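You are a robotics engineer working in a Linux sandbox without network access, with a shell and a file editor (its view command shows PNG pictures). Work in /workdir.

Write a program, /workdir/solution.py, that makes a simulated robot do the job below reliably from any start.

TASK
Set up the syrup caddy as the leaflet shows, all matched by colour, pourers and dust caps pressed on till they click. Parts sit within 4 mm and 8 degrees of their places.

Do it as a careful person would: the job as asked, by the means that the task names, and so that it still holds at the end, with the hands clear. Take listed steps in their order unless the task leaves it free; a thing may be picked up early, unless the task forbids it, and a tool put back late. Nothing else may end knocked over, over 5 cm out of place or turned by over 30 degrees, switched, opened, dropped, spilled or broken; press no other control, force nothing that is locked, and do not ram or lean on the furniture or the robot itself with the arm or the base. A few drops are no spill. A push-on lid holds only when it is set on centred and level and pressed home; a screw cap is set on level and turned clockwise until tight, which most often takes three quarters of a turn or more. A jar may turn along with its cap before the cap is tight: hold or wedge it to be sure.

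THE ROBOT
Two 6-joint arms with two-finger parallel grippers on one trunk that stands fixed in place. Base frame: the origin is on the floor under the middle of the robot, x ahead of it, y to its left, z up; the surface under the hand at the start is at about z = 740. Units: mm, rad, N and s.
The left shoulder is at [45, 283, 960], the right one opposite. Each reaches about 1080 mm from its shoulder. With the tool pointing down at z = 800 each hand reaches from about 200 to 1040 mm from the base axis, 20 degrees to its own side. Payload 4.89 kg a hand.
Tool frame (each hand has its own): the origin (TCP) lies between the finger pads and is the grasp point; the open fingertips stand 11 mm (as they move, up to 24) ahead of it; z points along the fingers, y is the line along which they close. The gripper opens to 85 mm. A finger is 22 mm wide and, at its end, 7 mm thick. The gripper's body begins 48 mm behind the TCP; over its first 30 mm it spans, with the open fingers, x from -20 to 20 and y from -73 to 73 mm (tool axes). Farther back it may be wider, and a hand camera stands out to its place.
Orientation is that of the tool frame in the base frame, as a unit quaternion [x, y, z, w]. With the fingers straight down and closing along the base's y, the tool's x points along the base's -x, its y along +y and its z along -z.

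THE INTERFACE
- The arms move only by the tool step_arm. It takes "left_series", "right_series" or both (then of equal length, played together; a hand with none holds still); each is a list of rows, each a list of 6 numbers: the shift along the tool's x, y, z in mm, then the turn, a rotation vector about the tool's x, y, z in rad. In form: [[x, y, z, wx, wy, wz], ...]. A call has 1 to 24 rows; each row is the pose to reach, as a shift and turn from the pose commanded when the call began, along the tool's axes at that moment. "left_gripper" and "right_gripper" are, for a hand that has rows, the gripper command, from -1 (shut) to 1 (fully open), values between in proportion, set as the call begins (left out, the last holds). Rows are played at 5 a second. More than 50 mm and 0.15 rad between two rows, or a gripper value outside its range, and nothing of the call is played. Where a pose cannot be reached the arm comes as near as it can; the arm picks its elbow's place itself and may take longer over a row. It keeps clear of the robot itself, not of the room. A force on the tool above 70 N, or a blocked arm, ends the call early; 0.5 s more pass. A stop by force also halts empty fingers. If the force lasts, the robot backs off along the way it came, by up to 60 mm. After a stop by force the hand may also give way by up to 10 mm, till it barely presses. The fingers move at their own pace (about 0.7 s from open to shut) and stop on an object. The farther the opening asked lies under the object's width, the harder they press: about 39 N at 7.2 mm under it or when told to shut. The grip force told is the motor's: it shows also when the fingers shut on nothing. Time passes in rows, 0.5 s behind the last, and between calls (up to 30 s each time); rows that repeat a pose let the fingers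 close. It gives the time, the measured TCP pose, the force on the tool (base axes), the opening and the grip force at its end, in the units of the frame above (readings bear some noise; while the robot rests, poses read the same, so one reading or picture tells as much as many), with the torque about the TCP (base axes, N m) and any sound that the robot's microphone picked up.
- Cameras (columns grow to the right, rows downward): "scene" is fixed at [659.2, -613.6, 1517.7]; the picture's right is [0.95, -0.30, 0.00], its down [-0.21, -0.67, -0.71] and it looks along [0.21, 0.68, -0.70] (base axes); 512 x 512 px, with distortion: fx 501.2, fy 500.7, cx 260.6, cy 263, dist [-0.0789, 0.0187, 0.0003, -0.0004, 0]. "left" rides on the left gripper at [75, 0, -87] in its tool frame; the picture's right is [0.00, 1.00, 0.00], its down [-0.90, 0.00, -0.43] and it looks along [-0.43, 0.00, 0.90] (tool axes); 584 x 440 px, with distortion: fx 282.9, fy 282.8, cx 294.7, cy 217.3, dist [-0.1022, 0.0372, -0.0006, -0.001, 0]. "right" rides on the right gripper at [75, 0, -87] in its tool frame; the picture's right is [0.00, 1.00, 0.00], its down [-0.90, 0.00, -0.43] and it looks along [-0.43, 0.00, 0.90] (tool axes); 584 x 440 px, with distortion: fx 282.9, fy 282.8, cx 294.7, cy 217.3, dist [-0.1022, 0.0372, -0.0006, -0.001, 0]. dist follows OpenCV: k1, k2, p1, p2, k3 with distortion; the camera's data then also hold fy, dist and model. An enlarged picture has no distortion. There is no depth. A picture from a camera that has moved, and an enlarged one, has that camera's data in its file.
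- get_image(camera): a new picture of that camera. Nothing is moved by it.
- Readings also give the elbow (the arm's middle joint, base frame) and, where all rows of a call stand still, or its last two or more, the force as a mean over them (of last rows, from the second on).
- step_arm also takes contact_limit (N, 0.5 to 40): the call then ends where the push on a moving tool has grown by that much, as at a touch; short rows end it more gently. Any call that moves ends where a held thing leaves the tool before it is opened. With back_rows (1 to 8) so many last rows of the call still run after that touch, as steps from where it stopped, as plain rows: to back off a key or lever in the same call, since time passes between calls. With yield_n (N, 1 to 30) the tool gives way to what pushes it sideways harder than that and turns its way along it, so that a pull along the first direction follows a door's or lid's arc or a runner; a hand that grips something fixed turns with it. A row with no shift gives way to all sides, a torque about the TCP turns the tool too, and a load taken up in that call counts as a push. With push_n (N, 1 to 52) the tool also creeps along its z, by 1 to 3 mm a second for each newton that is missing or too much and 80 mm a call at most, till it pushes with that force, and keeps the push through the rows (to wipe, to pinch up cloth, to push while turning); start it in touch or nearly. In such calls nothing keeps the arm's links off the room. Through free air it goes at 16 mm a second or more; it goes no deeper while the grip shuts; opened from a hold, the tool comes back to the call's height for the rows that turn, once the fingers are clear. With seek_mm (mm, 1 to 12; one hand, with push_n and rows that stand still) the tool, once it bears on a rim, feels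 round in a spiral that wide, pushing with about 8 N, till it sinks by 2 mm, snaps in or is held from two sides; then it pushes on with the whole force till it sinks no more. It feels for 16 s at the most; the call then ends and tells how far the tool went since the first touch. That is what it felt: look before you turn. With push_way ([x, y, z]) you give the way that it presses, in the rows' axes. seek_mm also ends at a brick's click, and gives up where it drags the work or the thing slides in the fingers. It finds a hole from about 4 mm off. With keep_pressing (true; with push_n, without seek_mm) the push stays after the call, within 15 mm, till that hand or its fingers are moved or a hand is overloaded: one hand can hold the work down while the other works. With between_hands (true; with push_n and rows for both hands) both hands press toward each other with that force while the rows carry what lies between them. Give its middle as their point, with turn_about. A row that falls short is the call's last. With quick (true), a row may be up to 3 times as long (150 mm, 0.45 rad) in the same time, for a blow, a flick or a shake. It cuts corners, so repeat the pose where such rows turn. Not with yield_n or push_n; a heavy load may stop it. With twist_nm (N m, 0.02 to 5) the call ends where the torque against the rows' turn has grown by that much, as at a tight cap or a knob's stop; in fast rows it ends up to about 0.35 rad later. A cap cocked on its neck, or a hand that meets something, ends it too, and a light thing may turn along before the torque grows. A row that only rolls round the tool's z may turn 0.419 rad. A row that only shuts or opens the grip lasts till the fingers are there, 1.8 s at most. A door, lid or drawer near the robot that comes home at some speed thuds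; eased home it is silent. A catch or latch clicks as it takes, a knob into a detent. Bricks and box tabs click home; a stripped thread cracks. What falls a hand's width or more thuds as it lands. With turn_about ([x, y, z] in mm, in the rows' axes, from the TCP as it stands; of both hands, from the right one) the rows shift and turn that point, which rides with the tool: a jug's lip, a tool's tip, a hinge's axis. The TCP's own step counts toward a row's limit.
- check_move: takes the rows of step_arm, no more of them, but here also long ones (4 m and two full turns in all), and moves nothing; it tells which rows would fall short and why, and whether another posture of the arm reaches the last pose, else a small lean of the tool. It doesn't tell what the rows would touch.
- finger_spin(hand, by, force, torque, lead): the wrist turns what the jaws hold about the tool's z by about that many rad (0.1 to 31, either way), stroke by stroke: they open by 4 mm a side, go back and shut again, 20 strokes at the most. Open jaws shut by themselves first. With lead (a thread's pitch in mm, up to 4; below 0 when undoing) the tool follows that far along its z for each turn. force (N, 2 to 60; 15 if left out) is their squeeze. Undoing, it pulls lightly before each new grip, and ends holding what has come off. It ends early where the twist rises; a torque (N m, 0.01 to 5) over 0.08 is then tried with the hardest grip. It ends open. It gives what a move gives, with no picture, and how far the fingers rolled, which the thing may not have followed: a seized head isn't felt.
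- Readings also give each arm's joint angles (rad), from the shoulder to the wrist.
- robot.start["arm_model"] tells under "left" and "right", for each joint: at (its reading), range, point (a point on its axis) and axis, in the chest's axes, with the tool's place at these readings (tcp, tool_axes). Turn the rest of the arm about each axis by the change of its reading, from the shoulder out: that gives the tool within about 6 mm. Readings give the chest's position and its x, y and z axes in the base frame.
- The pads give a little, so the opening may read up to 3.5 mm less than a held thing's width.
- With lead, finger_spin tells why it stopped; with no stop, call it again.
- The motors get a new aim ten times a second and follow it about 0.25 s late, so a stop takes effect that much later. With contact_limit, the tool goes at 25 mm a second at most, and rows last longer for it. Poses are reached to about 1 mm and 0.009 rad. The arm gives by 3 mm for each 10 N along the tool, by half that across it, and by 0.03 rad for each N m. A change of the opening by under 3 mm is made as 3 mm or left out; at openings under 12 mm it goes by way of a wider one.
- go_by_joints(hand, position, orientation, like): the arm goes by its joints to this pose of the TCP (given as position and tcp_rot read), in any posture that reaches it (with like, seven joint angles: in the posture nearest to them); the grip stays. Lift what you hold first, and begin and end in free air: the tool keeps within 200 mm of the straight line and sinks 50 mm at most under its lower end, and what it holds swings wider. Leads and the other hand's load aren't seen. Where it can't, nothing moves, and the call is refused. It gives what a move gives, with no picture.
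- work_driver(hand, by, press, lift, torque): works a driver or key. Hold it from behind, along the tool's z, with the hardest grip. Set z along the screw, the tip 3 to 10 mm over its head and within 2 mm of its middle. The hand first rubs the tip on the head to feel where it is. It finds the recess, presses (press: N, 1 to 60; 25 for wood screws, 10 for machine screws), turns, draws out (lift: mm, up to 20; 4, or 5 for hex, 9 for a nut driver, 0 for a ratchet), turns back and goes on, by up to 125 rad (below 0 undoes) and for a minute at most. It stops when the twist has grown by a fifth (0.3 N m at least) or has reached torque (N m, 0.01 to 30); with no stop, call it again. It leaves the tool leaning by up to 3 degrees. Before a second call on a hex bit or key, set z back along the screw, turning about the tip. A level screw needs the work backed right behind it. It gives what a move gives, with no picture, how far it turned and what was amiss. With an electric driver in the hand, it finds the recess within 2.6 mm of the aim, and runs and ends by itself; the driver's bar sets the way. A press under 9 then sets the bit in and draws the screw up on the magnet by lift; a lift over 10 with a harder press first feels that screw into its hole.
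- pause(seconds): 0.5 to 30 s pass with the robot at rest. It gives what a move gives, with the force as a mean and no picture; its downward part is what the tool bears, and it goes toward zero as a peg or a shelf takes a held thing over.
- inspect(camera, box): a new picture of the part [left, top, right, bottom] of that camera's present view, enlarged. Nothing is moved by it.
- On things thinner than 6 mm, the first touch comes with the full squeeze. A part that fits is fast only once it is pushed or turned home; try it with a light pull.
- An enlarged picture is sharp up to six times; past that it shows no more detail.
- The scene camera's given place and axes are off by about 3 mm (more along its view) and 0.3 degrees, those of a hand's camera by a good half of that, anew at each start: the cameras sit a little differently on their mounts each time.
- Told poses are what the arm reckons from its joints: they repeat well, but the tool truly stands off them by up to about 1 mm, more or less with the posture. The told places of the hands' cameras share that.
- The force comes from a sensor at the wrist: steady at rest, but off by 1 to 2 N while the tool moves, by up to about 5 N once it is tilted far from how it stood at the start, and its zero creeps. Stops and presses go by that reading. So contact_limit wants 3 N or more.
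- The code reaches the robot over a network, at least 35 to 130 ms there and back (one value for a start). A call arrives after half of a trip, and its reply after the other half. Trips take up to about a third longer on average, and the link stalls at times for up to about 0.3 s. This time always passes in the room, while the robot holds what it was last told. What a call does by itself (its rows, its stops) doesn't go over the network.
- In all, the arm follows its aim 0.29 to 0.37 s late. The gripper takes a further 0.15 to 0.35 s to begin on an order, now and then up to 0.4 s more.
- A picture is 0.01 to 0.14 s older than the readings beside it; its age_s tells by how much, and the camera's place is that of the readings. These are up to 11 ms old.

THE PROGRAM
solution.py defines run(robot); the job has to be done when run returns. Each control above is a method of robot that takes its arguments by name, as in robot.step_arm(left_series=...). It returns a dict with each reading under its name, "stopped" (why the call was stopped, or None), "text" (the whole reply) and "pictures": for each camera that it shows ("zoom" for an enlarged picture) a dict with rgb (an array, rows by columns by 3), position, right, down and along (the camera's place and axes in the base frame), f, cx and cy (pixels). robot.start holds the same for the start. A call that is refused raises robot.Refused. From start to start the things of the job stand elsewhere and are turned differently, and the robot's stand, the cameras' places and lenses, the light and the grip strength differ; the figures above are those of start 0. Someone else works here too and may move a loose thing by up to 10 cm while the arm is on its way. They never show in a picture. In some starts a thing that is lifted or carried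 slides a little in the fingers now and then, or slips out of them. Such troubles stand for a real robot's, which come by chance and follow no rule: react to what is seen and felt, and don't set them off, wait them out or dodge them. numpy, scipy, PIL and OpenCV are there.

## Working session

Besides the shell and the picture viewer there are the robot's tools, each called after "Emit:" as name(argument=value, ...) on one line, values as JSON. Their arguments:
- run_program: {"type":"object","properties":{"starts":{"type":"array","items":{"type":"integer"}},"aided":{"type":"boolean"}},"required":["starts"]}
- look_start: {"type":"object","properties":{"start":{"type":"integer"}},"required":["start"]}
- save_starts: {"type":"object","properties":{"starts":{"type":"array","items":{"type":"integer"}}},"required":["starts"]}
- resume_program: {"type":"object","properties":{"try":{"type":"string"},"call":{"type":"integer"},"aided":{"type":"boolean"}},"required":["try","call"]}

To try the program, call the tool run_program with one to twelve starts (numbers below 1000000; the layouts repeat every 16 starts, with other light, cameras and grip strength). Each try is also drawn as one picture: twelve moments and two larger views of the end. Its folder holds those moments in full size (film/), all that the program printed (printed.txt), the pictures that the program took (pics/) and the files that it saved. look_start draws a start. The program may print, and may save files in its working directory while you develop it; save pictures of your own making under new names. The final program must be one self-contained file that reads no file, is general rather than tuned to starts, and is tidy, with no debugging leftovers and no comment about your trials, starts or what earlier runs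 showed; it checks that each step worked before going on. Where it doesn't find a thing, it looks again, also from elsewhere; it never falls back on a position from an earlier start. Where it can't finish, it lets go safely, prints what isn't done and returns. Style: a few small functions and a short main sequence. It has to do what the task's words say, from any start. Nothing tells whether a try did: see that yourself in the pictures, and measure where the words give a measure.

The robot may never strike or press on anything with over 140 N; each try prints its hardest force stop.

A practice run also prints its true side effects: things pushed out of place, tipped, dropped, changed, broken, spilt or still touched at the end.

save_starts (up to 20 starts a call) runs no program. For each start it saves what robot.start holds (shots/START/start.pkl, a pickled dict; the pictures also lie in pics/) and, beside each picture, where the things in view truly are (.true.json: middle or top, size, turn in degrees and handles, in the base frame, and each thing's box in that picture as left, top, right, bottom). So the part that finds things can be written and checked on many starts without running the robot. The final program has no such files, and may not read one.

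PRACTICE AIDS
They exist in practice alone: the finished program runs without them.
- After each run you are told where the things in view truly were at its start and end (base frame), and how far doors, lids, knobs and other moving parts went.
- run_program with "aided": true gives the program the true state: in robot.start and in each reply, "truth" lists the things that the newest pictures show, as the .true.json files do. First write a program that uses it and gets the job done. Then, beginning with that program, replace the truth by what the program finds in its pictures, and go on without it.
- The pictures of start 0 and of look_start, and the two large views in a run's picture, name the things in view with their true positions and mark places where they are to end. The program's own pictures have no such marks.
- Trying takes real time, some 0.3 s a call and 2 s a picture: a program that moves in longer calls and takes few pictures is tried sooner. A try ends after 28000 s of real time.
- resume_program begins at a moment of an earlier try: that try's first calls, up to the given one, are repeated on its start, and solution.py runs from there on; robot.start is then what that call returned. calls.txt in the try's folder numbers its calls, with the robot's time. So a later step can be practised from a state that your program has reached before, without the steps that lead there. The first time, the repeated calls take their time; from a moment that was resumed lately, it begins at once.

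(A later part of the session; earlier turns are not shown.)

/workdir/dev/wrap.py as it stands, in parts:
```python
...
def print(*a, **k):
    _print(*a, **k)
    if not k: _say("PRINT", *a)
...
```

```bash
cd /workdir && cmp solution.py runs/027_start3007/solution.py && cmp solution.py runs/026_start48/solution.py && echo same; grep -n "#" solution.py | grep -v "# -----" | cut -c1-140 | tail -8; python3 - <<'E'
import numpy as np
D={60:((888,139,-85),[(882,259,-84),(891,180,-85),(898,98,-84),(905,20,-85)]),
61:((891,129,-81),[(880,248,-80),(891,168,-81),(903,90,-83),(916,11,-83)]),
62:((919,143,-87),[(919,263,-86),(924,185,-86),(928,103,-86),(933,24,-86)]),
63:((862,139,-76),[(839,256,-75),(857,179,-78),(877,100,-76),(896,23,-76)]),
1005:((891,129,-81),[(879,249,-81),(891,170,-82),(902,91,-80),(914,12,-82)]),
2014:((919,143,-87),[(918,263,-86),(923,184,-86),(928,103,-86),(932,24,-87)]),
3007:((862,138,-76),[(839,256,-76),(858,178,-78),(877,101,-76),(898,24,-76)]),
4012:((888,139,-85),[(882,259,-84),(890,179,-86),(899,99,-84),(906,20,-88)])}
for s,((x,y,a),B) in D.items():
    h=np.radians(a+90);R=np.array([[np.cos(h),-np.sin(h)],[np.sin(h),np.cos(h)]])
    print(s,'mm %.1f'%max(np.linalg.norm((x,y)+R@(6,w)-b[:2]) for w,b in zip((120,40,-40,-120),B)),'deg',max(abs(b[2]-a) for b in B))
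E
```

```text
same
79:    waist: float     # the height at which it is gripped when it has fallen over
80:    slack: float     # how far from there it may be gripped then
81:    seat: float      # the height of its foot over the foot of what it goes on
82:    entry: float     # how far it slides in till it sits
507:            return p + x[5:] * (view is not views[0]), R  # two cameras never quite agree
552:# Postures of the left hand; the right one mirrors them.
629:        self.part = self.held = self.held_width = None  # what it holds, and that thing's pose in tool axes
723:BITE = 0.085  # how far the pads reach past an upright part's axis, for each degree of tilt
60 mm 1.8 deg 1
61 mm 1.9 deg 2
62 mm 2.1 deg 1
63 mm 1.7 deg 2
1005 mm 1.8 deg 1
2014 mm 1.0 deg 1
3007 mm 1.5 deg 2
4012 mm 1.7 deg 3
```

View /workdir/runs/027_start3007/film.png

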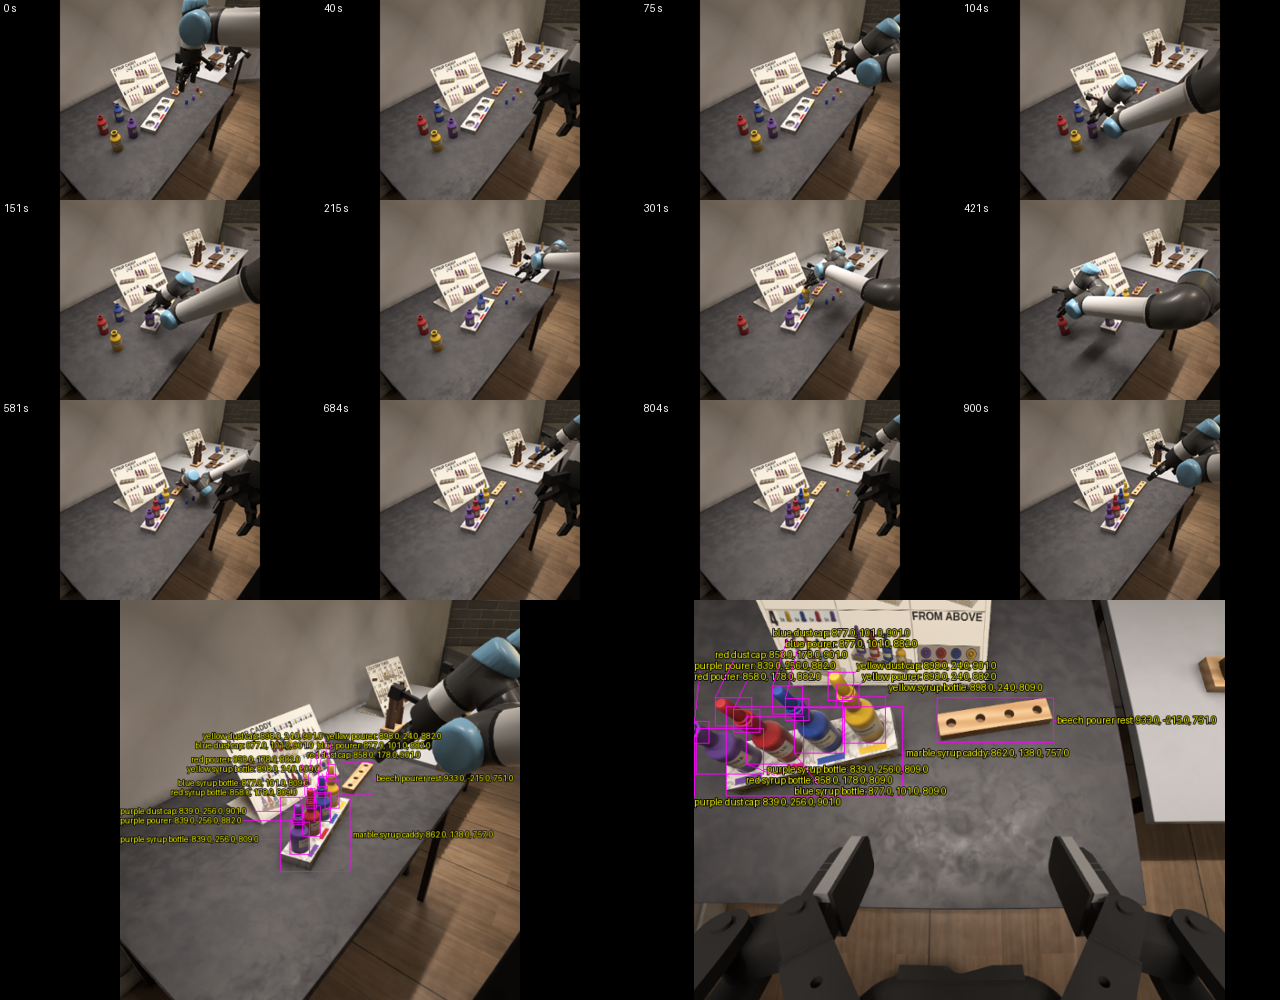

